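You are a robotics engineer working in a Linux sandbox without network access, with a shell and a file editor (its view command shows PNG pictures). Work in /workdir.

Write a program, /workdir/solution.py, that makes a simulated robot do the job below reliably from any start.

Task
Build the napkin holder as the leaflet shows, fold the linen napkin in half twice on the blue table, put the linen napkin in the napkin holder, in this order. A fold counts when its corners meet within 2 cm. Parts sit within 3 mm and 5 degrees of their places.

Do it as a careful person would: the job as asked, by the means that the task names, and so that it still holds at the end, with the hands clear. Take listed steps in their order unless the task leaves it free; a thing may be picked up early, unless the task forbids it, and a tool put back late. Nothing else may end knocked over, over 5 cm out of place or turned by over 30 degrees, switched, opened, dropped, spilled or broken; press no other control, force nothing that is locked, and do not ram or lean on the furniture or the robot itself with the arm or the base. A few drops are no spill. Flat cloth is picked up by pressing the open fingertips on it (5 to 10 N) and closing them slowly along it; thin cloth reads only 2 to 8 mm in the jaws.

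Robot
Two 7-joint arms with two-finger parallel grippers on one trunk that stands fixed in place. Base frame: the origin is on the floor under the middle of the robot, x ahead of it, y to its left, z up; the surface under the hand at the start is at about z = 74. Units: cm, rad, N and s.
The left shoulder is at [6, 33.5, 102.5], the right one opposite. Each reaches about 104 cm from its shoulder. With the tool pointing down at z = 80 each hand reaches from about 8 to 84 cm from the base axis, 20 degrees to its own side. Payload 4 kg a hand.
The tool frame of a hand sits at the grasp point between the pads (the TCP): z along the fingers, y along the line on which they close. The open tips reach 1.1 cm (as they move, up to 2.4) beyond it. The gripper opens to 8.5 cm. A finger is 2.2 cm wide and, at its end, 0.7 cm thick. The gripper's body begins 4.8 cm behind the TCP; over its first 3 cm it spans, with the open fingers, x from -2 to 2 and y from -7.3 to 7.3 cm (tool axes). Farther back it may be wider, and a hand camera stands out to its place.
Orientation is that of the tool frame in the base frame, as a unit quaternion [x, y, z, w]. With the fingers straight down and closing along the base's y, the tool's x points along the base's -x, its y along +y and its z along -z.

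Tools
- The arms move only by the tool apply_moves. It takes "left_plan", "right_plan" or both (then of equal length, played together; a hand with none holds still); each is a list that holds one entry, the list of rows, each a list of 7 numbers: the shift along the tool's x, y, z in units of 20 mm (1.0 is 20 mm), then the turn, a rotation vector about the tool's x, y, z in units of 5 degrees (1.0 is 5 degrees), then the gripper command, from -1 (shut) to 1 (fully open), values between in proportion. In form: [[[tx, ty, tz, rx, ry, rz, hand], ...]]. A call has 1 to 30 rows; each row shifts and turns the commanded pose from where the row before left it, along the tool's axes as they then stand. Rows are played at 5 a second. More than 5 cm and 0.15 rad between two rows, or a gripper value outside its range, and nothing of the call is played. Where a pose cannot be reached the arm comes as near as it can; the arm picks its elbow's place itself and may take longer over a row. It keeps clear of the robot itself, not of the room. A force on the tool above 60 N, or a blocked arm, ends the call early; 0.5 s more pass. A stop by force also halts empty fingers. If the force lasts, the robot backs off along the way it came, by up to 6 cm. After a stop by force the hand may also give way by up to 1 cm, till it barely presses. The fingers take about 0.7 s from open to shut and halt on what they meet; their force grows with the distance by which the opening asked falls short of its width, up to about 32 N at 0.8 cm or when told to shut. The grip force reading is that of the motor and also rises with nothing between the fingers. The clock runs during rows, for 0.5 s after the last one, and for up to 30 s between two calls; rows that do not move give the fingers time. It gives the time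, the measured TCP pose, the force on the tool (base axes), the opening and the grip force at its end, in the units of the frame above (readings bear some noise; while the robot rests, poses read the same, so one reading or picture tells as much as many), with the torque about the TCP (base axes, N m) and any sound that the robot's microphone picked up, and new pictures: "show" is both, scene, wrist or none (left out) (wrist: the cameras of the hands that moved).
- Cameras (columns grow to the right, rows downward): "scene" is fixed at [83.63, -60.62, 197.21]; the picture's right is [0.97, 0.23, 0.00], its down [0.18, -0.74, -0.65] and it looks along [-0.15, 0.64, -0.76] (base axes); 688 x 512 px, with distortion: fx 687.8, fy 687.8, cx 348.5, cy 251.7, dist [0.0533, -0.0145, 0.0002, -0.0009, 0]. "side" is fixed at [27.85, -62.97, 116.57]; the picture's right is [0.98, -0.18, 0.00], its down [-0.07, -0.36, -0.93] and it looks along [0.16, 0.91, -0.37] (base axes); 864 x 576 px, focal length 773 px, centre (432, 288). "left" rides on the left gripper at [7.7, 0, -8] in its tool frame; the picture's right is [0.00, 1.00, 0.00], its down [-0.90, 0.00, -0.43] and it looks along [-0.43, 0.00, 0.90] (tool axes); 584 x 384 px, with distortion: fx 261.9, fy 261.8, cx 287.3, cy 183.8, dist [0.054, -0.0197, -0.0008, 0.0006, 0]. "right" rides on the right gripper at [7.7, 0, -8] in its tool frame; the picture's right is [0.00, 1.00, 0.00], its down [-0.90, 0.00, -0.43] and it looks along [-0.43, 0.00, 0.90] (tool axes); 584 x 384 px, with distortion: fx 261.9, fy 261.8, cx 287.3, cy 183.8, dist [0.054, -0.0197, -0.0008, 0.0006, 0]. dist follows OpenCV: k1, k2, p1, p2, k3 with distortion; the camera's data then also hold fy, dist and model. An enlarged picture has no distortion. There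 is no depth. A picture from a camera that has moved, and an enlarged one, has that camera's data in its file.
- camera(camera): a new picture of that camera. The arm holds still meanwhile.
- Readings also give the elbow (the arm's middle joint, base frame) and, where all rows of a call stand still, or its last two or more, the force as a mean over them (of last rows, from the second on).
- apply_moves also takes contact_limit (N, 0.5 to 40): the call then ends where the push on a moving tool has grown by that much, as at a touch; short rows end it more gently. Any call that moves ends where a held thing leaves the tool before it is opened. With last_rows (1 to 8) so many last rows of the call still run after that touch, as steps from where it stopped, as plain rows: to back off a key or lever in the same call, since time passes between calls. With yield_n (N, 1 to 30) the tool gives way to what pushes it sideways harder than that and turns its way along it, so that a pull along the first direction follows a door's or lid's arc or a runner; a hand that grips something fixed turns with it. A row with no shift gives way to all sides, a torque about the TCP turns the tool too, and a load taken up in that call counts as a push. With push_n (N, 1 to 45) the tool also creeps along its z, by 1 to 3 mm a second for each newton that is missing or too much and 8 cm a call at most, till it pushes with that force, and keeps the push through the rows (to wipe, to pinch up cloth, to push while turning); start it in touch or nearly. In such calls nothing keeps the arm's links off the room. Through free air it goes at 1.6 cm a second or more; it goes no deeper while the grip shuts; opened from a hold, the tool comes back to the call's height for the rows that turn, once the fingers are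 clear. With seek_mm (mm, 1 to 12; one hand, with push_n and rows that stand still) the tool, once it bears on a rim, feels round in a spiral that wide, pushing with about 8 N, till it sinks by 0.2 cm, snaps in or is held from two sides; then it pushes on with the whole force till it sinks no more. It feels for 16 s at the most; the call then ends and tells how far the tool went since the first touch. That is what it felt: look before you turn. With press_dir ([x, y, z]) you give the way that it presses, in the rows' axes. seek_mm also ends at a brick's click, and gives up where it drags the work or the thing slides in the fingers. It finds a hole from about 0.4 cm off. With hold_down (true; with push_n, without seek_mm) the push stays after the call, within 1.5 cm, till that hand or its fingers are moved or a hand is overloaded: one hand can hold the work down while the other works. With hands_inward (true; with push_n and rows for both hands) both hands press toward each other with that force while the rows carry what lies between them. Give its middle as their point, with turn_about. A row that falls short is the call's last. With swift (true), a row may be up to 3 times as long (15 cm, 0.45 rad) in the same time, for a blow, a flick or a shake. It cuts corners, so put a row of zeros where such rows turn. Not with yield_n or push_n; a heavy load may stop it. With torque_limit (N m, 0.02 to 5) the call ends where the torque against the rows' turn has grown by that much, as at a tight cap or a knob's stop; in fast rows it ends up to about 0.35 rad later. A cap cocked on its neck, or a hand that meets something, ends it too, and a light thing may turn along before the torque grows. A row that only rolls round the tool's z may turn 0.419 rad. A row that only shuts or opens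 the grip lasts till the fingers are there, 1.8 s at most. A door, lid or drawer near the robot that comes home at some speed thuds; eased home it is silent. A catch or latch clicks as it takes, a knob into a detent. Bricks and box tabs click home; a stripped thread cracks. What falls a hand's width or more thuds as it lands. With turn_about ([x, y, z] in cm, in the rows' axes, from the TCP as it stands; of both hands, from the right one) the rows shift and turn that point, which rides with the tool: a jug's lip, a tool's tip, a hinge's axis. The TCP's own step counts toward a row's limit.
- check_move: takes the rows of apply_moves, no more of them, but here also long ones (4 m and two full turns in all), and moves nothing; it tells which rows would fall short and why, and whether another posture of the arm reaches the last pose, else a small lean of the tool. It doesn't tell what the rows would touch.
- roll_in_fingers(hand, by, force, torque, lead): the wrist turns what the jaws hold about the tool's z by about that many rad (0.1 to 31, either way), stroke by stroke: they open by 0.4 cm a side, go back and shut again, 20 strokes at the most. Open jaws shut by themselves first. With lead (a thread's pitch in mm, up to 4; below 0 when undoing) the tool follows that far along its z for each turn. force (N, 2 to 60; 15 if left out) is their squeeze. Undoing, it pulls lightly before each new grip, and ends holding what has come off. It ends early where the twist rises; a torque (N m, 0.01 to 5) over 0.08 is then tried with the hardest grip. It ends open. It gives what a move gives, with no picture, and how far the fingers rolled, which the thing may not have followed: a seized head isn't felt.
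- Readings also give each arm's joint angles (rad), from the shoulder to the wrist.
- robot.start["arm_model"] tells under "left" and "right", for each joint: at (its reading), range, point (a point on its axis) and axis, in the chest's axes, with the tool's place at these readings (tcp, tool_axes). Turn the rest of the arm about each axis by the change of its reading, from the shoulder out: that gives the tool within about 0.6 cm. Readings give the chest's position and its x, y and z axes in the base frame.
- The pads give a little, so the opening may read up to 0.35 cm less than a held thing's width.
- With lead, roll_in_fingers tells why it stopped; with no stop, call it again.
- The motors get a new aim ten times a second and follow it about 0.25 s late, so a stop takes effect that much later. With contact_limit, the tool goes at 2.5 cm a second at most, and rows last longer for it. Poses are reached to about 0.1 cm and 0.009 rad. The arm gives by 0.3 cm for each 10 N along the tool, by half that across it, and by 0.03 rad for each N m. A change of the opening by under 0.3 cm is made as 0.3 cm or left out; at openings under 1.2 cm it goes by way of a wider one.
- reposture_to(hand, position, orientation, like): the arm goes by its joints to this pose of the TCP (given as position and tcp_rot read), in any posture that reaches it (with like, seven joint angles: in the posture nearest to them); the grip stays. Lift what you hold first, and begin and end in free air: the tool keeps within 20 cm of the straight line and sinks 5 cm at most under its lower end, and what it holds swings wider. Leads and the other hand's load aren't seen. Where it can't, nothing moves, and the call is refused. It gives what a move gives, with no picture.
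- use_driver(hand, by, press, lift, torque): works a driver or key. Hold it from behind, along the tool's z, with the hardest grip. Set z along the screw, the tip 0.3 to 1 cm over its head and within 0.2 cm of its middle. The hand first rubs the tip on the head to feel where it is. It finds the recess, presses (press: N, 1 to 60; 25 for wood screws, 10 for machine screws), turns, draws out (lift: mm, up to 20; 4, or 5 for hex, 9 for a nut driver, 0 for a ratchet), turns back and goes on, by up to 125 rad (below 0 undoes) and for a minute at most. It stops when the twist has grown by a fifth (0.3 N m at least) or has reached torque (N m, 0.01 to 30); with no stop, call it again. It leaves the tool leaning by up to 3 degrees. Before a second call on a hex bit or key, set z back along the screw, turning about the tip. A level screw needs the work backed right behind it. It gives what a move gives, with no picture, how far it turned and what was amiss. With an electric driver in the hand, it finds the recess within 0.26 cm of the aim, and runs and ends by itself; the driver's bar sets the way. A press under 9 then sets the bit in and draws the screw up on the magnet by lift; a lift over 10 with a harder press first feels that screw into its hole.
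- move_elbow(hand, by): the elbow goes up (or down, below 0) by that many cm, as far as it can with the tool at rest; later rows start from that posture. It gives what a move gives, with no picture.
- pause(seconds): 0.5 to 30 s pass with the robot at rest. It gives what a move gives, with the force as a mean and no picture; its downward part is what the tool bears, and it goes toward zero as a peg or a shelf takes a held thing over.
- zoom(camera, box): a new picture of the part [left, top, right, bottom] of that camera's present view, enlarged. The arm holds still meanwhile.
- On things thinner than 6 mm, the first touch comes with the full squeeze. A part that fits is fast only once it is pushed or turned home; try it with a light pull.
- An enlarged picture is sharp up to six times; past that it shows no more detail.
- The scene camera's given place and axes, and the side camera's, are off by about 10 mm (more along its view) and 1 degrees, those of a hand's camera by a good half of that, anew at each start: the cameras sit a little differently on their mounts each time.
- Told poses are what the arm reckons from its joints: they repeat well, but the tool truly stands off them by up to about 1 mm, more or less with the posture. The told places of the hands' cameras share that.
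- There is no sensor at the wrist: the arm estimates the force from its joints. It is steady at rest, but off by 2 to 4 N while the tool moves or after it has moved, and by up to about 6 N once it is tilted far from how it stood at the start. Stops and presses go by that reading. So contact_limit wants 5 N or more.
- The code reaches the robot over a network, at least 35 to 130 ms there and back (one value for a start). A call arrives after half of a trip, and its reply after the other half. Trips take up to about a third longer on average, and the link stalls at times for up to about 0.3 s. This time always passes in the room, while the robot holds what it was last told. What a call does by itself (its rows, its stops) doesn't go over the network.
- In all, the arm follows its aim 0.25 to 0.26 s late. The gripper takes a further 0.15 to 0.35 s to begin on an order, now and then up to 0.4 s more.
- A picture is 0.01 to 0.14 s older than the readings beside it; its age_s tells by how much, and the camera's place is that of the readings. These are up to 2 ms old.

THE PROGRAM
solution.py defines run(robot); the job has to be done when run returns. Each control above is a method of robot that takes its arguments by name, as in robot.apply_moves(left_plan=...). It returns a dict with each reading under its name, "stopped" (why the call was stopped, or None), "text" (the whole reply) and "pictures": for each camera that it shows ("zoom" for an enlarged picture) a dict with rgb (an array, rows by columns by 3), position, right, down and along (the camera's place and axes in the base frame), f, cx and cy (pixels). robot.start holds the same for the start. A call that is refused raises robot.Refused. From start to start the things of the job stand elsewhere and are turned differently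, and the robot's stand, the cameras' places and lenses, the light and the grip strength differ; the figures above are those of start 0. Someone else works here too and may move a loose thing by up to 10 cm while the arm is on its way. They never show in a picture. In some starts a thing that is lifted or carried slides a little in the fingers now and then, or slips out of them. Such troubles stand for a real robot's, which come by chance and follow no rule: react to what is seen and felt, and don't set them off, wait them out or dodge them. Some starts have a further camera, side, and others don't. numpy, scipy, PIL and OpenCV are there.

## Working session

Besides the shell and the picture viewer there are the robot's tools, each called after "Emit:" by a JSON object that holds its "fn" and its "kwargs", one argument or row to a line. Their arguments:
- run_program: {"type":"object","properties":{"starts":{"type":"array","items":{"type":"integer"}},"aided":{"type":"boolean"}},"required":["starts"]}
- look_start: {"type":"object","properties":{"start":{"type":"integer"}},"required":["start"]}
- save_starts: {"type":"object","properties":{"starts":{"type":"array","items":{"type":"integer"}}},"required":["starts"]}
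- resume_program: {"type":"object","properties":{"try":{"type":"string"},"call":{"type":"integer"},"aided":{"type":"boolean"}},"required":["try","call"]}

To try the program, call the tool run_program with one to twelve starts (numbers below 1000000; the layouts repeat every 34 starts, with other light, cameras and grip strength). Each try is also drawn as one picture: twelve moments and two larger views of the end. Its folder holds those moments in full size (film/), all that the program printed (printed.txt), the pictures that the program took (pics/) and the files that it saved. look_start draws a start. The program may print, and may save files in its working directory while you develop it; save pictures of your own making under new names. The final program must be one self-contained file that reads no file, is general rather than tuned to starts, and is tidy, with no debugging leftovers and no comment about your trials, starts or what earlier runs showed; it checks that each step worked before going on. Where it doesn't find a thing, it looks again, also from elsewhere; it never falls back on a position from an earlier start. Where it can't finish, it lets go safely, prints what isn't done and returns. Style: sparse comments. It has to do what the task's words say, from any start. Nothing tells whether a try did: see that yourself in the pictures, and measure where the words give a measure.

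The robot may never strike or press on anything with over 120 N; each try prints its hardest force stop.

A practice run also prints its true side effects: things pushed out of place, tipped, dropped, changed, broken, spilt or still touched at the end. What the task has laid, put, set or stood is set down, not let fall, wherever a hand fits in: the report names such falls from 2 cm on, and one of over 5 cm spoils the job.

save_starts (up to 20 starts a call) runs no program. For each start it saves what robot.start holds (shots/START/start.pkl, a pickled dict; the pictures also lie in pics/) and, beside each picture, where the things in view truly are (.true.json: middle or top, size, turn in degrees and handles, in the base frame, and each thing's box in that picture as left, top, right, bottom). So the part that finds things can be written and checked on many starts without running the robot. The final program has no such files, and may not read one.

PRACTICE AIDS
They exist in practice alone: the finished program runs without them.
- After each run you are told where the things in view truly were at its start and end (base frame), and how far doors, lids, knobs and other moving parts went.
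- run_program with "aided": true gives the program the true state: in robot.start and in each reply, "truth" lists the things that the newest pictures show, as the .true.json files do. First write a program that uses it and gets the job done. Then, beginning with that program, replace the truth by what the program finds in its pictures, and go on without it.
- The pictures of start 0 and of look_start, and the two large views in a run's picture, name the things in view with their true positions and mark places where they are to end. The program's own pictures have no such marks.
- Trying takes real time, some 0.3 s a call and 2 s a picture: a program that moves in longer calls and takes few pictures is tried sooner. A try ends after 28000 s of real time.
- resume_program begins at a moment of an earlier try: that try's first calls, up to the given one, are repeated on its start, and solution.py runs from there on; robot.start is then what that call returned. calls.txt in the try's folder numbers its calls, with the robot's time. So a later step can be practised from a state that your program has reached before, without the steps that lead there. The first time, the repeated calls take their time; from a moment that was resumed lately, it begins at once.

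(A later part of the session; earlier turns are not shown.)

```bash
cd /workdir; cat src/vision.py src/parts.py; cat sumry.py seen.py mont.py crop.py; ls; nproc; ls runs 2>/dev/null | tail -5
```

```text
TABLE = 74.0
BASE, SLAT, POST = np.array([27.8, 27.8, 1.8]), np.array([21.2, 1.2, 3.6]), np.array([2.0, 2.0, 4.8])
BASE_TOP, SOCKET, CHAMFER = TABLE + 1.8, 12.2, 0.1


class View:
    """One picture with its camera; fix is the camera's mounting error (shift, turn) in its own axes."""

    def __init__(self, pic, fix=None, opening=None):
        self.rgb = np.asarray(pic["rgb"])
        self.told = np.array(pic["position"], float), Rot.from_matrix(np.array([pic[k] for k in ("right", "down", "along")], float).T).as_matrix()
        self.K = np.array([[pic["f"], 0, pic["cx"] - 0.5], [0, pic.get("fy", pic["f"]), pic["cy"] - 0.5], [0, 0, 1]])
        self.lens = np.array(pic.get("dist", np.zeros(5)), float)
        self.mount(np.zeros(6) if fix is None else fix)
        img = cv2.GaussianBlur(self.rgb.astype(np.float32), (0, 0), 0.7)
        r, g, b = cv2.split(img)
        self.light = r + g + b
        self.shade = np.sqrt(self.light)
        self.tint = r - b
        self.warm = (r - b) / (r + b + 12)
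        self.colour = np.sqrt(img)
        # Sun bleaches the blue top to white, so bright pixels must be truly warm to count as a thing.
        self.thing = np.clip((self.warm - np.interp(self.light, (420, 660), (-0.08, 0.015))) / np.interp(self.light, (420, 700), (0.06, 0.02)), -1, 1).astype(np.float32)
        self.free = np.ones(r.shape, np.float32)
        if opening is not None:
            self.hide_hand(opening)

    def mount(self, fix):
        self.pos = self.told[0] + self.told[1] @ fix[:3]
        self.axes = self.told[1] @ Rot.from_rotvec(fix[3:]).as_matrix()

    def pixels(self, X):
        z = np.maximum(X[..., 2], 1e-3)
        x, y = np.clip(X[..., 0] / z, -1.5, 1.5), np.clip(X[..., 1] / z, -1.5, 1.5)
        k1, k2, p1, p2, k3 = self.lens
        s = x * x + y * y
        radial = 1 + s * (k1 + s * (k2 + s * k3))
        u = x * radial + 2 * p1 * x * y + p2 * (s + 2 * x * x)
        v = y * radial + p1 * (s + 2 * y * y) + 2 * p2 * x * y
        return np.stack([u * self.K[0, 0] + self.K[0, 2], v * self.K[1, 1] + self.K[1, 2]], -1)

    def project(self, P):
        return self.pixels((np.asarray(P, float) - self.pos) @ self.axes)

    def rays(self, uv):
        n = cv2.undistortPoints(np.asarray(uv, float).reshape(-1, 1, 2), self.K, self.lens).reshape(-1, 2)
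        return np.c_[n, np.ones(len(n))] @ self.axes.T

    def ground(self, uv, z):
        d = self.rays(uv)
        return self.pos + d * ((z - self.pos[2]) / np.minimum(d[:, 2], -1e-3))[:, None]

    def hide_hand(self, opening):
        """Masks the fingers and their links, which the hand's own camera always sees."""
        to_camera = np.array([[0, 1, 0], [-0.903, 0, -0.43], [-0.43, 0, 0.903]])
        y, tip = opening / 2, tip_reach(opening)
        for side in (1, -1):
            for box in ([(1.3, y - 0.25, tip + 0.3), (1.3, y + 1.0, tip + 0.3), (1.4, y - 0.3, tip - 4), (1.4, y + 1.5, tip - 4)],
                        [(1.7, y - 0.1, tip - 3.4), (1.7, y + 2.0, tip - 3.2), (2.2, y + 3.6, tip - 4.6), (2.2, 8.0, -7.0), (2.2, 0.3, -7.5)]):
                pts = np.array([(s * a, side * b, c) for a, b, c in box for s in (1, -1)])
                uv = self.project(self.told[0] + (pts - [7.7, 0, -8]) @ to_camera.T @ self.told[1].T)
                cv2.fillConvexPoly(self.free, cv2.convexHull(uv.astype(np.int32)), 0)
        self.free = cv2.erode(self.free, np.ones((13, 13), np.uint8))

    def covers(self, box, uv, margin=3):
        hull = cv2.convexHull(self.project(box.corners()).astype(np.float32))
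        return np.array([cv2.pointPolygonTest(hull, (float(u), float(v)), True) > -margin for u, v in uv])

    def sample(self, image, uv, outside=0.0):
        uv = np.asarray(uv, np.float32)
        grid = uv if uv.ndim == 3 else uv.reshape(-1, 1, 2)
        out = cv2.remap(image, grid[..., 0], grid[..., 1], cv2.INTER_LINEAR, borderValue=outside)
        return out.reshape(uv.shape[:-1] + image.shape[2:])


class Grid:
    """A level map of the table: rows run along x, columns along y."""

    def __init__(self, lo, hi, cell):
        self.lo, self.cell = np.array(lo, float), cell
        self.xy = np.stack(np.meshgrid(np.arange(lo[0], hi[0], cell), np.arange(lo[1], hi[1], cell), indexing="ij"), -1)

    def seen(self, view, image, z):
        """The image laid on the plane z, and where the view covers it."""
        uv = view.project(np.dstack([self.xy, np.full(self.xy.shape[:2], z)]))
        return view.sample(image, uv), view.sample(view.free, uv) > 0.99

    def index(self, xy):
        return (np.asarray(xy, float)[..., :2] - self.lo) / self.cell

    def value(self, image, xy, outside=0.0):
        ij = np.moveaxis(self.index(xy), -1, 0)
        return ndimage.map_coordinates(image.astype(np.float32), ij.reshape(2, -1), order=1, cval=outside).reshape(ij.shape[1:])

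    def fill(self, polygon, grow=0.0):
        mask = np.zeros(self.xy.shape[:2], np.uint8)
        cv2.fillPoly(mask, [np.round(self.index(polygon)[:, ::-1] * 16).astype(np.int32)], 1, shift=4)
        return self.grown(mask > 0, grow) if grow else mask > 0

    def depth(self, mask):
        return cv2.distanceTransform(mask.astype(np.uint8), cv2.DIST_L2, 5) * self.cell

    def grown(self, mask, by):
        return self.depth(~mask) <= by if by > 0 else self.depth(mask) > -by


class Box:
    def __init__(self, size, centre, axes):
        self.size, self.centre, self.axes = size, np.asarray(centre, float), axes

    yaw = property(lambda self: angle_of(self.axes[:, 0]))

    def points(self, local):
        return self.centre + np.asarray(local, float) @ self.axes.T

    def shifted(self, x):
        """The box after a level move (x, y, yaw)."""
        return Box(self.size, self.centre + at(x, 0), turn(UP, x[2]) @ self.axes)

    def corners(self):
        return self.points(np.array(list(np.ndindex(2, 2, 2))) * self.size - self.size / 2)

    def footprint(self):
        return cv2.convexHull(self.corners()[:, :2].astype(np.float32))[:, 0]

    def gap(self, P):
        outside = np.abs((np.asarray(P, float) - self.centre) @ self.axes) - self.size / 2
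        return np.linalg.norm(np.maximum(outside, 0), axis=-1) + np.minimum(outside.max(-1), 0)

    def outline(self, view):
        """Points on the outline as the view sees it, with the edge's direction and the way inward."""
        eye, half, e, out = (view.pos - self.centre) @ self.axes, self.size / 2, np.eye(3), []
        for k, i, j in ((0, 1, 2), (1, 2, 0), (2, 0, 1)):
            for a, b in ((1, 1), (1, -1), (-1, 1), (-1, -1)):
                if (a * eye[i] > half[i]) != (b * eye[j] > half[j]):
                    edge = a * half[i] * e[i] + b * half[j] * e[j]
                    out += [(edge + t * e[k], e[k], -edge) for t in np.linspace(0.25 - half[k], half[k] - 0.25, 5 + int(half[k]))]
        return np.array(out)


HOLES = [(a * SOCKET, b * SOCKET) for a in (1, -1) for b in (1, -1)]
GROOVES = [(0, SOCKET), (0, -SOCKET), (-SOCKET, 0)]


def top_marks(sockets):
    """Points on the rims of the base and of these sockets, in the base's frame, whose +x is the open side."""
    out = []
    for c in [(0, 0)] + sockets:
        size = (2.02, 2.02) if all(c) else (21.23, 1.25) if c[1] else (1.25, 21.23) if c[0] else BASE[:2]
        for n in np.array([(1, 0), (-1, 0), (0, 1), (0, -1)]):
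            across, along = np.abs(n) @ size, np.abs(perp(n)) @ size
            out += [(at(c + n * across / 2 + perp(n) * t, BASE[2] / 2 - CHAMFER), at(perp(n), 0), at(n if any(c) else -n, 0))
                    for t in np.linspace(0.35 - along / 2, along / 2 - 0.35, 5 + int(along / 2))]
    return np.array(out)


class Edges:
    """For marks on a box, the nearest places in a picture where the image rises in the marks' direction."""

    def __init__(self, view, box, marks, image, span, least, hidden_by=()):
        P, along, inward = box.points(marks[:, 0]), marks[:, 1] @ box.axes.T, marks[:, 2] @ box.axes.T
        uv = view.project(P)
        t = view.project(P + 0.05 * along) - uv
        n = np.stack([-t[:, 1], t[:, 0]], 1) / (np.linalg.norm(t, axis=1, keepdims=True) + 1e-9)
        n *= np.sign(np.sum(n * (view.project(P + 0.05 * inward) - uv), 1))[:, None]
        s = np.arange(-span - 1, span + 1.01, 0.5)
        line = uv[:, None] + s[None, :, None] * n[:, None]
        profile = view.sample(image, line)
        rise = profile[:, 4:] - profile[:, :-4]
        if rise.ndim == 3:
            rise = np.linalg.norm(rise, axis=2)
        k = np.clip(np.argmax(rise * (1 - 0.3 * (s[2:-2] / span) ** 2), 1), 1, rise.shape[1] - 2)
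        a, b, c = (rise[np.arange(len(k)), k + d] for d in (-1, 0, 1))
        offset = s[2:-2][k] + 0.25 * np.clip((a - c) / np.minimum(a - 2 * b + c, -1e-6), -2, 2)
        visible = view.sample(view.free, line[:, [0, -1]]).min(1) > 0.99
        for other in hidden_by:
            visible &= ~view.covers(other, uv)
        ok = visible & (b > least)
        self.view, self.count = view, int(visible.sum())
        self.local, self.uv, self.n = marks[ok, 0], (uv + offset[:, None] * n)[ok], n[ok]

    def errors(self, box):
        return np.sum((self.view.project(box.points(self.local)) - self.uv) * self.n, 1)


def fit(model, prior, find, spans):
    """Fits model(x), a box, to the edges that find(box, span) gives; returns it and the share of edges that agree."""
    x = np.zeros(len(prior))
    for span in spans:
        edges = find(model(x), span)

        def errors(x):
            box = model(x)
            return np.concatenate([e.errors(box) for e in edges] + [x / prior])
        x = optimize.least_squares(errors, x, loss="cauchy", f_scale=max(span / 4, 0.6), x_scale=prior, max_nfev=12).x
    agree = np.sum(np.abs(errors(x)[:-len(x)]) < 1.5)
    return model(x), agree / max(sum(e.count for e in edges), 12)


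def outline_edges(views, box, span, hidden_by=()):
    return [Edges(v, box, box.outline(v), v.tint, span, 5, hidden_by) for v in views]


def base_edges(views, base, span, sockets, hidden_by=()):
    if span > 5:
        return outline_edges(views, base, span, hidden_by)
    return [Edges(v, base, top_marks(sockets), v.shade, span, 1.2, hidden_by) for v in views]


def match(grid, image, length, width, margin, angles):
    """For each cell, how well a rectangle there covers the image and leaves its margin free, and at which angle."""
    n = math.ceil((math.hypot(length, width) / 2 + margin + 0.5) / grid.cell)
    xy = np.stack(np.mgrid[-n:n + 1, -n:n + 1], -1) * grid.cell
    scores = []
    for a in angles:
        out = np.maximum(np.abs(xy @ heading(a)) - length / 2, np.abs(xy @ perp(heading(a))) - width / 2)
        inside, ring = np.clip(-out / grid.cell, 0, 1), (out > 0.4) & (out < 0.4 + margin)
        scores.append(cv2.filter2D(image, -1, inside / inside.sum() - 0.6 * ring / ring.sum(), borderType=cv2.BORDER_CONSTANT))
    return np.max(scores, 0), np.asarray(angles)[np.argmax(scores, 0)]


def spot_base(views):
    """The base as a wooden square with blue around it, or None."""
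    grid = Grid((15, -30), (95, 70), 0.4)
    layers = [grid.seen(v, np.clip((v.warm - 0.1) / 0.15, -1, 1), BASE_TOP) for v in views]
    wood = sum(m * ok for m, ok in layers) / np.maximum(sum(ok for _, ok in layers), 1).astype(np.float32)
    score, angle = match(grid, wood, BASE[0], BASE[1], 1.5, np.radians(np.arange(0, 90, 3)))
    k = np.unravel_index(np.argmax(score), score.shape)
    return Box(BASE, at(grid.xy[k], TABLE + BASE[2] / 2), turn(UP, angle[k])) if score[k] > 0.8 else None


def face_open_side(views, base):
    """Turns the base's frame so that +x is the side without a groove."""
    def contrast(box):
        t = np.linspace(-9, 9, 19)
        groove, board = (box.points(np.c_[np.full(19, x), t, np.full(19, 0.8)]) for x in (SOCKET, SOCKET - 2))
        seen = [v.sample(v.free, v.project(groove)) > 0.99 for v in views]
        steps = np.concatenate([(v.sample(v.shade, v.project(board)) - v.sample(v.shade, v.project(groove)))[ok] for v, ok in zip(views, seen)])
        return np.median(np.abs(steps)) if len(steps) else np.inf
    return min((base.shifted((0, 0, k * math.pi / 2)) for k in range(4)), key=contrast)


def calibrate(groups, base):
    """Fits the base together with the mounting error of each group's camera."""
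    prior = np.array([3, 3, 0.3] + [0.7, 0.7, 0.7, 0.02, 0.02, 0.02] * len(groups))
    views = sum(groups, [])

    def model(x, start):
        for k, group in enumerate(groups):
            for v in group:
                v.mount(fixes[k] + x[3 + 6 * k:9 + 6 * k])
        model.x = x
        return start.shifted(x)
    fixes = np.zeros((len(groups), 6))
    base, _ = fit(lambda x: model(x, base), prior, lambda b, span: outline_edges(views, b, span), (18, 10, 6))
    fixes = fixes + model.x[3:].reshape(-1, 6)
    base = face_open_side(views, base)
    base, share = fit(lambda x: model(x, base), prior, lambda b, span: base_edges(views, b, span, HOLES + GROOVES), (4, 2, 2))
    return base, fixes + model.x[3:].reshape(-1, 6), share


def occupied(grid, views, heights):
    """From -1 to 1: whether something other than the blue top fills these heights over each cell in every view."""
    layers = [grid.seen(v, v.thing, TABLE + z) for v in views for z in heights]
    lowest = np.sort([np.where(ok, m, 1) for m, ok in layers], 0)[:len(heights)].mean(0)
    return np.where(sum(ok for _, ok in layers) > len(heights), lowest, -1).astype(np.float32)


def settle(views, box, spans=(6, 3, 2), hidden_by=()):
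    return fit(box.shifted, np.array([1.5, 1.5, 0.5]), lambda b, span: outline_edges(views, b, span, hidden_by), spans)


def spot_parts(grid, views, allowed, size, axes):
    """Boxes of this size and attitude that rest on the table, the best seen first."""
    extent, found = np.abs(axes) @ size, []
    filled = occupied(grid, views, np.linspace(0.3, extent[2] - 0.4, 3))
    score, angle = match(grid, filled, extent[0], extent[1], 0.8, np.arange(0, math.pi, 0.1 if extent[0] < 10 else 0.04))
    score[~allowed] = 0
    for _ in range(14):
        k = np.unravel_index(np.argmax(score), score.shape)
        if score[k] < 0.8:
            break
        box = Box(size, at(grid.xy[k], TABLE + extent[2] / 2), turn(UP, angle[k]) @ axes)
        box, share = settle(views, box)
        if share > 0.55 and share + score[k] > 1.8:
            found.append((share + score[k], box))
        score[grid.fill(box.footprint(), 1.2 + extent[1] / 2)] = 0
    return [box for _, box in sorted(found, key=lambda f: -f[0])]


class Room:
    """The table top, and the leaflet that leans back at its far side."""

    def __init__(self, views):
        self.grid = grid = Grid((14, -22), (96, 112), 0.3)
        blue = np.any([(m < -0.5) & ok for m, ok in (grid.seen(v, v.thing, TABLE) for v in views)], 0)
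        blue = largest(grid.grown(grid.grown(blue, -0.7), 0.7))
        self.near = float(np.percentile(grid.xy[np.argmax(blue, 0), 0, 0][blue.any(0)], 20))
        self.right = float(np.percentile(grid.xy[0, np.argmax(blue, 1), 1][blue.any(1)], 20))
        behind = grid.xy[..., 0] > self.near + 33
        blobs, n = ndimage.label(grid.grown(grid.grown(occupied(grid, views, (0.3,)) > 0, -1.5), 1.5) & behind)
        blobs = [blobs == k + 1 for k in range(n)]
        board = max(blobs, key=lambda m: np.sum(m & (grid.xy[..., 0] > self.near + 46) & (np.abs(grid.xy[..., 1] - 42) < 28)))
        cols = np.flatnonzero(board.any(0))
        front = grid.xy[np.argmax(board, 0)[cols], cols]
        line = cv2.fitLine(front.astype(np.float32), cv2.DIST_L1, 0, 0.01, 0.01).ravel()
        self.foot, self.back = line[2:], perp(line[:2]) * np.sign(perp(line[:2])[0])
        along = (front[np.abs((front - self.foot) @ self.back) < 1.5] - self.foot) @ perp(self.back)
        self.ends = min(along.min(), along.max() - 42), max(along.max(), along.min() + 42)
        level = np.dstack([grid.xy, np.full(blue.shape, TABLE)])
        self.top = np.all((grid.xy > (self.near, self.right)) & (grid.xy < (self.near + 64, 100)), -1) & (self.leaflet_gap(level) > 0.3)

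    def leaflet_gap(self, P):
        d = np.asarray(P, float) - at(self.foot, TABLE)
        along = d[..., :2] @ perp(self.back)
        return np.max([d @ at(-0.81 * self.back, 0.59), self.ends[0] - along, along - self.ends[1], d[..., 2] - 27], 0)


def largest(mask):
    blobs, n = ndimage.label(mask)
    return blobs == 1 + np.argmax(np.bincount(blobs.ravel())[1:]) if n else mask
import sys,re,glob
run=sys.argv[1]; mode=sys.argv[2] if len(sys.argv)>2 else 'f'
for d in sorted(glob.glob(f'runs/{run}_start*'),key=lambda d:int(d.split('start')[1])):
    L=open(d+'/log.txt').read().split('\n'); s=d.split('start')[1]
    head=' '.join(l.split(' Fri')[0].split(' Sat')[0][:26] for l in L if l.startswith(('variant','lane')))
    if mode=='s':
        o=[]
        for l in L:
            m=re.match(r'\[(\d+)s c(\d+) v(\d+)\] (\S+) ?(.*)',l)
            if m:
                t,r=m[4],m[5]
                if t=='seen': o.append(f"v{m[3]}:{float(r.split()[1]):.2f}")
                elif t=='round': o.append('D' if int(r) else 'S')
                elif t=='mishap': o.append('!'+r.replace('the napkin was ','')[:9]+r[r.rfind(' w '):].replace(' w ','/').replace(' ','/'))
                elif t=='middles' and r.startswith('True'): o.append('m('+' '.join(r.split()[1:3])+')')
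                elif t=='end': o.append('END')
            elif 'TEXT' in l: o.append('T'+l.split()[1][0]+''.join(re.findall(r'joint (\d)',l)))
            elif 'Trouble:' in l or 'Error' in l: o.append(l[-30:])
        print(s,head,' '.join(o))
    else:
        print('==',s,head); pin=''
        for l in L:
            m=re.match(r'\[(\d+)s c(\d+) v(\d+)\] (\S+) ?(.*)',l)
            if not m: continue
            t,r=m[4],m[5]
            if t=='pinched': pin='pin '+' '.join(f'{a}/{b}' for a,b in re.findall(r'lean (\S+) F \S+ w (\S+)',r))
            if t=='unjam': pin+=' U'+r
            k=re.search(r'F[12] .*',r)
            if k and t in('hung','seen','end'):
                sz=re.search(r'size (\S+ \S+)',r); kk=re.sub(r' +',' ',k[0]).replace('[ ','[').replace(' ]',']')
                if 'F1' in kk: kk=kk.split(' z ')[0]
                else: kk=kk.split(' z ')[0] if t=='hung' else kk.split(' top')[0]
                if t=='hung' and 'F1' in kk: continue
                print(f' c{m[2]} v{m[3]}',t,sz[1] if sz else pin if t=='hung' else '',kk)
import sys,pickle,re,cv2,numpy as np
sys.path.insert(0,'.')
exec(open('src/base.py').read()+open('src/vision.py').read())
# usage: seen.py out cols run:start[:v,v..] ...
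tiles=[]
for spec in sys.argv[3:]:
    p=spec.split(':'); d=f'runs/{p[0]}_start{p[1]}'
    V=pickle.load(open(d+'/views.pkl','rb'))
    ks=[int(k) for k in p[2].split(',')] if len(p)>2 else [k for k,v in enumerate(V) if 'outline' in v]
    for k in ks:
        v=V[k]; pic=dict(v['pic']); pic['rgb']=cv2.imread(f'{d}/v{k:03d}.png')[...,::-1]
        view=View(pic,v['fix'],v['opening']); c=v['outline'].mean(0) if 'outline' in v else np.array([55,45])
        g=Grid(c-25,c+25,0.25); im=g.seen(view,np.ascontiguousarray(view.rgb[...,::-1]),74.2)[0].copy()
        for t in v['truth'] or []:
            if t['name']=='linen napkin' and 'own_corners' in t:
                for n,q in enumerate(t['own_corners']):
                    i,j=g.index(q); cv2.circle(im,(int(j),int(i)),3,[(0,0,255),(0,255,0),(255,0,255),(255,255,0)][n],-1)
        im=np.ascontiguousarray(im[::-1,::-1]); cv2.putText(im,f'{p[1]} v{k}',(2,12),0,0.45,(255,255,255),1); tiles.append(im[:200,:200])
n=int(sys.argv[2]); tiles+=[np.zeros_like(tiles[0])]*(-len(tiles)%n)
cv2.imwrite(sys.argv[1],np.vstack([np.hstack(tiles[i:i+n]) for i in range(0,len(tiles),n)]))
import sys,cv2,numpy as np
def mont(files,cols,out,w=None,labels=None):
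    ims=[]
    for i,f in enumerate(files):
        im=cv2.imread(f) if isinstance(f,str) else f.copy()
        if im is None: im=np.zeros((100,100,3),np.uint8)
        if w: im=cv2.resize(im,(w,int(im.shape[0]*w/im.shape[1])),interpolation=cv2.INTER_AREA if w<im.shape[1] else cv2.INTER_CUBIC)
        l=labels[i] if labels else (f[-28:] if isinstance(f,str) else str(i))
        cv2.putText(im,l,(4,14),cv2.FONT_HERSHEY_SIMPLEX,0.45,(0,0,0),3);cv2.putText(im,l,(4,14),cv2.FONT_HERSHEY_SIMPLEX,0.45,(255,255,255),1)
        ims.append(im)
    H=max(i.shape[0] for i in ims);W=max(i.shape[1] for i in ims)
    rows=(len(ims)+cols-1)//cols
    M=np.zeros((rows*H,cols*W,3),np.uint8)
    for k,im in enumerate(ims):
        M[k//cols*H:k//cols*H+im.shape[0],k%cols*W:k%cols*W+im.shape[1]]=im
    cv2.imwrite(out,M)
if __name__=='__main__':
    mont(sys.argv[4:],int(sys.argv[2]),sys.argv[1],int(sys.argv[3]) or None)
import sys,cv2,numpy as np
out,cols,x0,y0,x1,y1,sc=sys.argv[1],*map(int,sys.argv[2:7]),float(sys.argv[7])
T=[]
for f in sys.argv[8:]:
    im=cv2.resize(cv2.imread(f)[y0:y1,x0:x1],None,fx=sc,fy=sc,interpolation=cv2.INTER_CUBIC); cv2.putText(im,f[-8:-4],(2,12),0,0.45,(255,255,255),1); T.append(im)
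T+=[np.zeros_like(T[0])]*(-len(T)%cols)
cv2.imwrite(out,np.vstack([np.hstack(T[i:i+cols]) for i in range(0,len(T),cols)]))
__pycache__
crop.py
exp.py
exp_cycle.py
explib.py
last.py
lib.py
mk.sh
mont.py
pics
runs
seen.py
shots
solution.py
src
start0
sumry.py
t1.py
t2.py
t3.py
t4.py
t5.py
t6.py
tl.py
v
2
040_start7
041_start0
042_start0
043_start0
044_start0
```

```bash
cd /workdir; ls start0/pics shots/0 shots/0/pics runs/044_start0 | head -80; cat runs/044_start0/log.txt; cat shots/0/pics/000_scene.true.json 2>/dev/null | head -c 3000
```

```text
runs/044_start0:
calls.txt
film
film.png
log.txt
pics
printed.txt
solution.py
v000.png
v001.png
v002.png
v003.png
v004.png
v005.png
v006.png
v007.png
v008.png
v009.png
views.pkl

shots/0:
pics
start.pkl

shots/0/pics:
000_left.json
000_left.png
000_left.true.json
000_right.json
000_right.png
000_right.true.json
000_scene.json
000_scene.png
000_scene.true.json
000_side.json
000_side.png
000_side.true.json

start0/pics:
000_left.json
000_left.png
000_right.json
000_right.png
000_scene.json
000_scene.png
000_side.json
000_side.png
1 Fri Dec 25 15:50:29 2026
[439s c2 v0] seen area 0.528 M [53.11 33.8 ] a -0.01 size 36.67 18.66 hidden 102 F1 near [0.6 1.  0.1] far [ 0.2 -0.1  0. ] z [74.5 74.4 74.1 74.1]
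gather 8.5 5 [(5.08, np.float64(0.36), np.float64(8.8)), (4.96, np.float64(0.19), np.float64(8.3))]
   STOP stopped in row 1 (left hand): the held thing left the tool; the commanded pose is now the measured one
gather 8.5 0 [(0.97, np.float64(0.37), np.float64(8.8)), (0.27, np.float64(0.17), np.float64(9.0))]
[459s c15 v3] hung w 0.27 1.05 F2 max 3.1 x [-1.1 -0.8  0.1  1.7] y [ 0.9 -0.5 -0.8  0.5] z [81.2 79.4 79.4 79.9] top 97.1
   TEXT right hand out of reach, approached as far as the arm can: row 6 (row 6: joint 4 at its end (1 is at the shoulder); short by 2.0 cm and 0.0 rad) [-0.38  0.97 -0.59  1.    0.46  1.59 -1.71] [ 0.68  1.4   0.32  0.03 -0.79  1.53  0.88] [58.74 41.64 88.59] [58.32 26.4  86.52] ['_run_code:88', '<module>:74', 'run:1426', 'move:184']
[472s c20 v4] seen area 0.262 M [50.15 33.89] a 0.03 size 18.38 18.71 hidden 0 F2 max 1.8 x [ 0.8 -0.5 -0.4  0. ] y [ 0.4 -0.9  0.1  0.3] z [74.8 74.9 74.8 74.6] top 75.7
gather 6.4 0 [(0.61, np.float64(0.54), np.float64(10.5)), (1.15, np.float64(0.26), np.float64(7.6))]
[485s c28 v7] hung w 1.15 0.48 F2 max 2.4 x [-0.5 -0.2 -0.2  1. ] y [ 0.4 -0.5 -0.2  0.2] z [82.1 80.2 80.3 80.3] top 96.1
   TEXT left hand out of reach, approached as far as the arm can: row 6 (row 6: joint 4, 6 at its end (1 is at the shoulder); short by 2.1 cm and 0.017 rad) [ 0.31  1.38 -1.48  0.03  1.4   2.03 -1.83] [ 0.43  1.16  0.57  0.51 -0.89  1.75  1.27] [65.85 11.9  87.68] [64.52 -1.84 89.75] ['_run_code:88', '<module>:74', 'run:1436', 'move:184']
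[498s c33 v9] end w 3.99 4.03 F2 max 1.8 x [ 1.  -0.5 -0.2 -0.1] y [ 0.2 -0.7  0.2  0.3] z [76.7 76.6 76.7 76.4] top 78.2
DONE Fri Dec 25 15:55:45 2026
{"time_s": 0.0, "things": [{"name": "napkin holder", "centre": [56.6, 6.3, 74.9], "size": [27.8, 27.8, 1.8], "yaw": -6.0, "tilt": 0, "foot_top_z": [74.0, 75.8], "box": [191, 314, 374, 477]}, {"name": "corner post", "centre": [38.2, 51.1, 76.4], "size": [2.0, 2.0, 4.8], "yaw": 84.0, "tilt": 0, "foot_top_z": [74.0, 78.8], "box": [261, 202, 274, 222]}, {"name": "corner post", "centre": [47.1, 35.6, 76.4], "size": [2.0, 2.0, 4.8], "yaw": -125.0, "tilt": 0, "foot_top_z": [74.0, 78.8], "box": [278, 255, 291, 277]}, {"name": "corner post", "centre": [53.5, 60.1, 76.4], "size": [2.0, 2.0, 4.8], "yaw": 125.0, "tilt": 0, "foot_top_z": [74.0, 78.8], "box": [332, 187, 342, 208]}, {"name": "corner post", "centre": [42.2, 47.5, 76.4], "size": [2.0, 2.0, 4.8], "yaw": -111.0, "tilt": 0, "foot_top_z": [74.0, 78.8], "box": [273, 215, 285, 235]}, {"name": "side slat", "centre": [56.8, 28.4, 75.8], "size": [21.2, 1.2, 3.6], "yaw": -163.0, "tilt": 0, "foot_top_z": [74.0, 77.6], "box": [268, 291, 365, 310]}, {"name": "side slat", "centre": [47.7, 41.4, 75.8], "size": [21.2, 1.2, 3.6], "yaw": 179.0, "tilt": 0, "foot_top_z": [74.0, 77.6], "box": [249, 235, 338, 266]}, {"name": "side slat", "centre": [65.4, 47.4, 75.8], "size": [21.2, 1.2, 3.6], "yaw": -89.0, "tilt": 0, "foot_top_z": [74.0, 77.6], "box": [361, 209, 384, 283]}, {"name": "linen napkin", "centre": [57.0, 71.2, 76.2], "corners": [[62.3, 62.0, 75.5], [64.2, 76.6, 75.4], [42.3, 77.5, 74.2], [44.7, 68.9, 74.6]], "top_z": 79.9, "own_corners": [[57.9, 68.5, 74.6], [64.5, 63.5, 74.9], [65.4, 71.6, 77.6], [42.3, 77.5, 74.2]], "lies_open": 0.24, "box": [312, 147, 393, 204]}, {"name": "blue table",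 "top": [68.5, 49.0, 74.0], "size": [68.0, 118.0], "yaw": 180.0}, {"name": "napkin holder", "top": [56.6, 6.3, 75.8], "size": [22.4, 22.4], "yaw": -6.0}]}
```

View /workdir/start0/pics/000_scene.png

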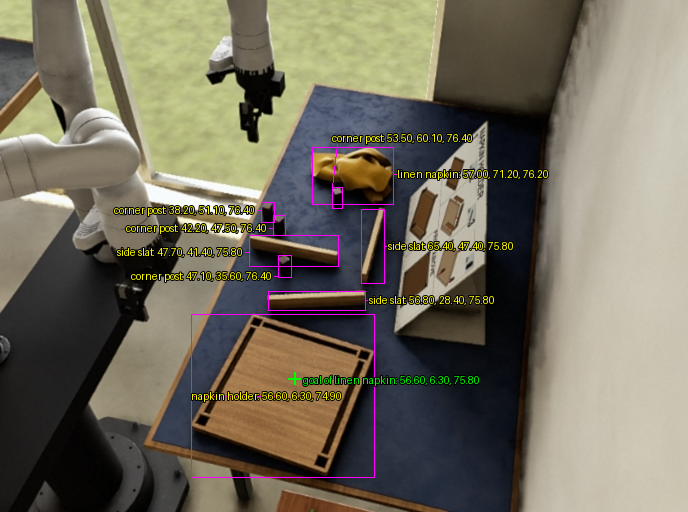

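```bash
cd /workdir; python3 sumry.py 040 s; python3 sumry.py 040 f
```

```text
0 variant 11 1 lane 24.534679412841797 34 v29:0.25 S !not carri/0.21/0.0 v36:0.19 S v42:0.40 v44:0.47 D v46:0.68 S v51:0.58 v53:0.67 D v55:0.96 m(1.3 34.99) D v57:0.92 m(0.16 35.55) v61:0.52 v65:0.27 END
3 variant 6 0 lane 26.957286834716797 34 Tr4 Tr4 Tr4 v30:0.23 S v37:0.37 v39:0.31 S !a pinch c/0.03/4.03 v41:0.30 S v47:0.41 v49:0.64 D v51:0.76 S v56:0.51 v58:0.86 m(-0.65 34.24) D v60:0.99 m(0.18 35.25) v64:0.51 v68:0.26 END
7 variant 5 1 Tr4 Tr4 Tr4 le: the holder is not complete
13 variant 2 0 lane 43.566986083984375 34 Tr4 Tr4 Tr4 v35:0.25 S v40:0.52 v42:0.78 m(-0.83 31.0) D v44:0.91 m(0.04 35.27) v48:0.43 v52:0.28 !the secon/8.48/2.05 v54:0.28 S v61:0.18 v63:0.23 S v68:0.44 v70:0.78 m(-1.94 31.23) D v72:0.91 m(0.6 35.26) v76:0.43 !the first/8.51/2.08 v78:0.42 S v84:0.25 v86:0.45 S v93:0.46 the napkin could not be folded
15 variant 4 0 lane 36.537540435791016 34 Tr4 Tr4 Tr4 v30:0.22 S !a pinch c/0.0/8.52 v32:0.23 S !a pinch c/0.0/4.0 v34:0.23 S v42:0.51 v44:0.62 D v46:0.99 m(-0.84 35.29) D v48:0.92 m(0.26 35.42) v52:0.49 v56:0.25 END
16 variant 10 0 lane 30.093259811401367 29 v29:0.28 S v35:0.35 v37:0.97 m(0.68 34.82) v41:0.52 Tl4 v45:0.30 !the secon/8.51/1.95 v47:0.29 S !not carri/0.03/4.03 v49:0.29 S !not carri/0.03/4.03 v51:0.29 S v57:0.44 v59:0.50 D v61:0.85 m(-0.66 30.75) D v63:0.99 S v69:0.56 v71:0.68 D the napkin could not be folded
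19 variant 8 0 lane 33.94868087768555 29. v29:0.22 S v36:0.38 v38:0.43 D v40:0.84 m(-0.35 34.09) D v42:0.92 m(0.64 35.55) v46:0.52 v50:0.27 END
20 variant 3 1 lane 20.209228515625 34.50 v30:0.23 S v36:0.54 v38:0.84 S v43:0.52 v45:0.77 D v48:0.89 S v53:0.51 v55:0.83 m(-1.45 32.6) D v57:1.00 m(0.54 35.1) v61:0.52 v65:0.27 END
23 variant 1 1 lane 34.10087203979492 34. v31:0.26 S v36:0.47 !not carri/0.0/0.17 v38:0.16 S v44:0.44 v46:0.83 D !not carri/0.0/0.21 v48:0.18 S v53:0.41 v55:0.75 m(-3.02 28.13) D v57:0.80 D !not carri/0.0/0.28 v59:0.19 S v66:0.24 v68:0.64 m(-0.45 25.44) D v70:0.74 m(-0.13 26.79) D the napkin could not be folded
25 variant 0 0 lane 23.583585739135742 34 v30:0.24 S v35:0.50 v37:0.81 S !not carri/0.19/0.0 v43:0.24 S v49:0.28 v51:0.38 S v58:0.35 v60:0.77 S v66:0.80 v68:0.83 m(-0.66 33.38) D v70:0.92 S v75:0.55 v77:0.80 D v79:0.97 S v84:0.45 the napkin could not be folded
33 variant 9 1 lane 23.473834991455078 34 v29:0.28 S v35:0.54 v37:0.75 S !not carri/0.2/0.0 v44:0.18 S !not carri/0.0/4.0 v46:0.18 S !not carri/0.0/4.0 v48:0.18 S v55:0.59 v57:0.86 S v63:0.48 !not carri/0.0/0.16 v65:0.17 S v71:0.38 !not carri/0.0/0.24 v73:0.17 S v80:0.31 v82:0.32 S v88:0.60 the napkin could not be folded
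61 variant 7 1 lane 34.24161911010742 24. v35:0.24 S v41:0.68 !not carri/0.0/0.83 v43:0.19 S v51:0.28 v53:0.39 S v58:0.51 v60:0.87 S v65:0.53 v67:0.84 D !a pinch c/0.21/0.0 v69:0.16 S v74:0.27 v76:0.52 S v82:0.83 v84:0.90 m(0.33 35.15) v88:0.51 v92:0.27 END
== 0 variant 11 1 lane 24.534679412841797 34
 c305 v61 seen 36.75 18.45 F1 near [0.9 0.7 0.] far [2.7 1.2 0.3]
 c311 v62 hung pin 0.30/0.53 0.00/0.21 F2 max 4.5 x [-2. 0.2 -0.5 2.3] y [0.9 -0.9 -1.1 1.]
 c318 v65 seen 19.51 18.85 F2 max 11.6 x [-2.7 -4.5 0.1 7.1] y [1. -0.1 -0.5 -0.4] z [74.1 74.1 74.8 74.1]
 c324 v66 hung pin 0.38/0.36 0.00/0.44 F2 max 4.7 x [-2. -0. -0.4 2.5] y [1. -0.2 -1.1 0.5]
 c332 v70 end  F2 max 3.6 x [0.3 -1.7 1.7 -0.4] y [0.9 -0.1 -1.3 0.4] z [76.7 76.4 76.7 76.1]
== 3 variant 6 0 lane 26.957286834716797 34
 c335 v64 seen 36.16 18.57 F1 near [-0.4 0.2 0.] far [0. 0.2 0.1]
 c341 v65 hung pin 0.38/0.41 0.00/0.43 F2 max 3.3 x [-1.3 -0. 1. 0.4] y [0.7 -0.2 0.1 -0.7]
 c348 v68 seen 18.63 18.39 F2 max 2.2 x [0.2 0.5 0.5 -1.2] y [0. -0.4 -0.2 0.5] z [74.1 74.7 75.5 74.3]
 c354 v69 hung pin 0.30/0.41 0.00/0.35 F2 max 2.8 x [-1.1 0. 0.8 0.2] y [1. -0.3 -0.8 0.2]
 c362 v73 end  F2 max 3.2 x [-1. -0.6 -0.4 2.1] y [-0.1 -0.1 -0.3 0.5] z [76.2 75.9 75.9 76.5]
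== 7 variant 5 1
== 13 variant 2 0 lane 43.566986083984375 34
 c239 v48 seen 35.37 16.66 F1 near [0.6 2.1 0.1] far [2.1 3.5 0.1]
 c245 v49 hung pin 0.96/0.64 0.00/0.35 F2 max 4.0 x [0.5 0. -0.6 0.] y [1.7 -0.4 -1.3 0.2]
 c252 v52 seen 19.43 20.89 F2 max 4.0 x [-0.1 2. -1.4 -0.6] y [2.4 -0.2 -1.4 -0.8] z [74.1 75.9 74.2 74.4]
 c357 v76 seen 34.43 16.80 F1 near [-0.4 2.3 -0.1] far [0. 3.1 0.]
== 15 variant 4 0 lane 36.537540435791016 34
 c268 v52 seen 35.75 18.15 F1 near [-0.3 0.1 0.] far [0.1 0.2 0.]
 c274 v53 hung pin 0.64/0.36 0.00/0.32 F2 max 2.6 x [-0.4 0.4 -0.1 0.1] y [0.3 0.1 -0.4 -0.2]
 c281 v56 seen 18.39 19.02 F2 max 2.4 x [-0.5 0.6 1.1 -1.1] y [0.7 -0.1 -0.8 0.1] z [74.1 74.5 74.6 74.3]
 c287 v57 hung pin 0.34/0.48 0.00/0.28 F2 max 7.0 x [-1.5 0.6 -0.5 1.3] y [-0.5 -1.4 0.6 1.5]
 c294 v61 end  F2 max 3.9 x [-0.9 -1.3 -0.2 2.5] y [0.6 0.1 0. -0.8] z [75.9 75.9 75.9 76.4]
== 16 variant 10 0 lane 30.093259811401367 29
 c211 v41 seen 36.08 18.79 F1 near [-3.3 3. 0.] far [-0.3 -0.1 0.2]
 c217 v42 hung pin 0.32/0.35 0.00/0.19 F2 max 11.3 x [-1.6 -1.7 4.9 -1.7] y [4.8 -6.1 -1.5 2.8]
 c224 v45 seen 22.55 21.23 F2 max 10.7 x [-1.7 0.4 3. -1.6] y [4.8 -5.6 -2.6 3.2] z [74.1 75.3 74.1 74.3]
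== 19 variant 8 0 lane 33.94868087768555 29.
 c235 v46 seen 36.39 18.62 F1 near [-3. 3.5 0.3] far [-0.5 -0.1 0.1]
 c241 v47 hung pin 0.44/0.36 0.00/0.48 F2 max 3.4 x [-1.5 0.3 -0.3 1.5] y [0.8 -1.6 0.8 -0.1]
 c248 v50 seen 19.02 18.34 F2 max 2.3 x [-0.1 -0.6 1. -0.4] y [0.3 -1.2 0.2 0.5] z [74.1 75. 74.2 75.1]
 c254 v51 hung pin 0.30/0.48 0.00/0.71 F2 max 3.5 x [-0.7 0.2 0.1 0.4] y [0.9 -0.9 -0.5 0.3]
 c261 v55 end  F2 max 3.6 x [0. -0.8 -1.3 2.1] y [1.2 -0.1 0.2 -1.1] z [77.2 76.2 75.9 76.]
== 20 variant 3 1 lane 20.209228515625 34.50
 c317 v61 seen 36.50 18.68 F1 near [-0.3 0.6 0.4] far [-0.6 0.3 -0.1]
 c323 v62 hung pin 0.30/0.52 0.00/0.44 F2 max 1.8 x [-0.9 0. 0.2 0.6] y [0.5 -0.2 0. -0.4]
 c330 v65 seen 18.44 18.61 F2 max 1.1 x [-0.1 -0.3 -0.2 0.6] y [0.3 -0.4 -0. 0.2] z [74.7 74.1 74.1 74.3]
 c336 v66 hung pin 0.30/0.84 0.00/0.36 F2 max 3.4 x [-1.5 0.5 0.2 0.8] y [0.8 -0.5 0.1 -0.5]
 c344 v70 end  F2 max 2.2 x [1. -0.5 -0.4 -0.2] y [0.8 -0.7 0.1 -0.2] z [76.4 76. 76.1 76.]
== 23 variant 1 1 lane 34.10087203979492 34.
== 25 variant 0 0 lane 23.583585739135742 34
== 33 variant 9 1 lane 23.473834991455078 34
== 61 variant 7 1 lane 34.24161911010742 24.
 c432 v88 seen 36.81 18.95 F1 near [1.8 0.4 -0.1] far [1. 0.1 0.2]
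 c438 v89 hung pin 0.32/0.39 0.00/0.29 F2 max 3.2 x [-1.1 -0.8 0.7 1.1] y [1.1 1. -1.1 -1.]
 c445 v92 seen 18.80 18.90 F2 max 2.5 x [0. -1.1 0.7 0.4] y [1.2 0.9 -0.9 -1.1] z [74.1 74.2 74.3 74.1]
 c451 v93 hung pin 0.36/0.36 0.00/0.31 F2 max 2.8 x [-0.1 -0.5 0.1 0.6] y [1. 0.8 -0.9 -0.8]
 c459 v97 end  F2 max 3.0 x [1. -1. -0.1 0.2] y [1.3 1.1 -1.5 -0.9] z [75.9 76. 76.1 75.9]
```

```bash
cd /workdir; for s in 0 3 15 16 19 20 61; do echo == $s; grep -E "middles True|F1|pinched" runs/040_start$s/log.txt | grep -B2 -A2 "hung.*F1" | cut -c1-200 | head -5; done; python3 seen.py v/a.jpg 4 040:0:57 040:3:60 040:15:48 040:16:37 040:19:42 040:20:57 040:61:84 040:13:72
```

```text
== 0
[562s c292 v57] middles True 0.16 35.55 0.915 [55.83 24.65] [56.07 60.2 ]
[577s c296 v57] pinched r [55.92 27.26 74.32] lean 0.31 F 7.5 w 0.32 l [56.16 59.13 74.12] lean 0.00 F 8.0 w 0.21
[585s c298 v58] hung w 0.21 0.21 F1 near [ 0.3  2.6 -0.5] far [ 1.7  1.4 -1.4] z [79.5 80.  81.4 80. ]
[591s c301 v60] in w 0.21 0.21 F1 near [0.9 0.7 0. ] far [2.7 1.2 0.2] z [74.1 74.1 74.1 74.3]
[601s c305 v61] seen area 0.518 M [53.57 33.73] a 0.00 size 36.75 18.45 hidden 61 F1 near [0.9 0.7 0. ] far [2.7 1.2 0.3] z [74.1 74.1 74.1 74.4]
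== 3
[613s c322 v60] middles True 0.18 35.25 0.991 [55.42 26.15] [56.02 61.4 ]
[629s c326 v60] pinched r [55.67 28.55 74.57] lean 0.35 F 8.4 w 0.2 l [56.11 60.51 74.12] lean 0.00 F 7.8 w 0.2
[637s c328 v61] hung w 0.2 0.17 F1 near [-0.9  2.8 -0.8] far [0.1 0.1 0.6] z [78.9 79.7 79.1 79.7]
[642s c331 v63] in w 0.2 0.17 F1 near [-0.4  0.2  0. ] far [0.  0.3 0.1] z [74.1 74.1 74.7 74.8]
[651s c335 v64] seen area 0.514 M [54.72 36.39] a 0.01 size 36.16 18.57 hidden 0 F1 near [-0.4  0.2  0. ] far [0.  0.2 0.1] z [74.1 74.1 74.7 74.8]
== 15
[439s c255 v48] middles True 0.26 35.42 0.923 [56.07 34.7 ] [54.8 70.1]
[460s c259 v48] pinched r [56.13 37.52 74.81] lean 0.69 F 7.9 w 0.2 l [54.85 69.16 74.  ] lean 0.00 F 8.3 w 0.2
[465s c261 v49] hung w 0.2 0.2 F1 near [-0.9  0.7  0.7] far [-0.1  0.7  0.1] z [79.3 78.6 79.9 80. ]
[472s c264 v51] in w 0.2 0.2 F1 near [-0.4  0.1  0. ] far [0.1 0.2 0. ] z [74.1 74.1 74.1 74.1]
[481s c268 v52] seen area 0.494 M [52.98 45.96] a -0.01 size 35.75 18.15 hidden 90 F1 near [-0.3  0.1  0. ] far [0.1 0.2 0. ] z [74.1 74.1 74.1 74.1]
== 16
[354s c198 v37] middles True 0.68 34.82 0.968 [48.08 28.7 ] [49.19 63.5 ]
[368s c202 v37] pinched r [48.21 31.1  74.26] lean 0.23 F 7.8 w 0.24 l [49.24 62.51 74.08] lean 0.00 F 9.2 w 0.19
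[377s c204 v38] hung w 0.19 0.19 F1 near [-2.1  3.2 -1.2] far [-0.2  1.5 -0.1] z [79.5 80.7 79.7 79.6]
[382s c207 v40] in w 0.19 0.19 F1 near [-3.3  3.   0. ] far [-0.3 -0.2  0.2] z [74.1 74.1 74.1 74.3]
[392s c211 v41] seen area 0.517 M [48.89 39.29] a 0.03 size 36.08 18.79 hidden 0 F1 near [-3.3  3.   0. ] far [-0.3 -0.1  0.2] z [74.1 74.1 74.1 74.3]
== 19
[405s c222 v42] middles True 0.64 35.55 0.919 [48.52 33.06] [49.32 68.6 ]
[420s c226 v42] pinched r [48.66 35.58 74.36] lean 0.37 F 7.8 w 0.21 l [49.37 67.63 73.99] lean 0.00 F 7.8 w 0.21
[427s c228 v43] hung w 0.21 0.21 F1 near [-2.5  2.8 -1.1] far [-0.8  1.8 -0.3] z [79.2 80.3 79.9 79.6]
[434s c231 v45] in w 0.21 0.21 F1 near [-3.   3.5  0.3] far [-0.5 -0.1  0.1] z [74.4 74.1 74.1 74.2]
[444s c235 v46] seen area 0.519 M [49.31 43.29] a 0.00 size 36.39 18.62 hidden 0 F1 near [-3.   3.5  0.3] far [-0.5 -0.1  0.1] z [74.4 74.1 74.1 74.2]
== 20
[627s c304 v57] middles True 0.54 35.1 0.998 [54.34 19.55] [54.38 54.65]
[641s c308 v57] pinched r [54.41 21.98 74.2 ] lean 0.15 F 8.1 w 0.24 l [54.49 53.62 73.99] lean 0.00 F 7.0 w 0.2
[648s c310 v58] hung w 0.2 0.2 F1 near [-0.7  2.5 -0.4] far [-0.7  0.8  0.3] z [79.  79.4 79.8 80.1]
[653s c313 v60] in w 0.2 0.2 F1 near [-0.3  0.6  0.4] far [-0.6  0.3 -0.1] z [74.5 74.1 74.2 74.1]
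[662s c317 v61] seen area 0.522 M [54.57 29.19] a 0.02 size 36.50 18.68 hidden 0 F1 near [-0.3  0.6  0.4] far [-0.6  0.3 -0.1] z [74.5 74.1 74.2 74.1]
== 61
[862s c419 v84] middles True 0.33 35.15 0.9 [43.02 35.9 ] [53.26 69.53]
[873s c423 v84] pinched r [43.74 38.47 74.43] lean 0.31 F 8.1 w 0.16 l [52.94 68.59 74.07] lean 0.00 F 7.6 w 0.21
[879s c425 v85] hung w 0.21 0.16 F1 near [1.8 0.7 0.8] far [1.  0.3 0.2] z [79.8 79.  79.7 79.9]
[885s c428 v87] in w 0.21 0.16 F1 near [ 1.8  0.5 -0.2] far [1.  0.  0.2] z [74.1 74.3 74.1 74.3]
[896s c432 v88] seen area 0.511 M [43.99 43.31] a 0.01 size 36.81 18.95 hidden 3 F1 near [ 1.8  0.4 -0.1] far [1.  0.1 0.2] z [74.2 74.3 74.1 74.3]
```

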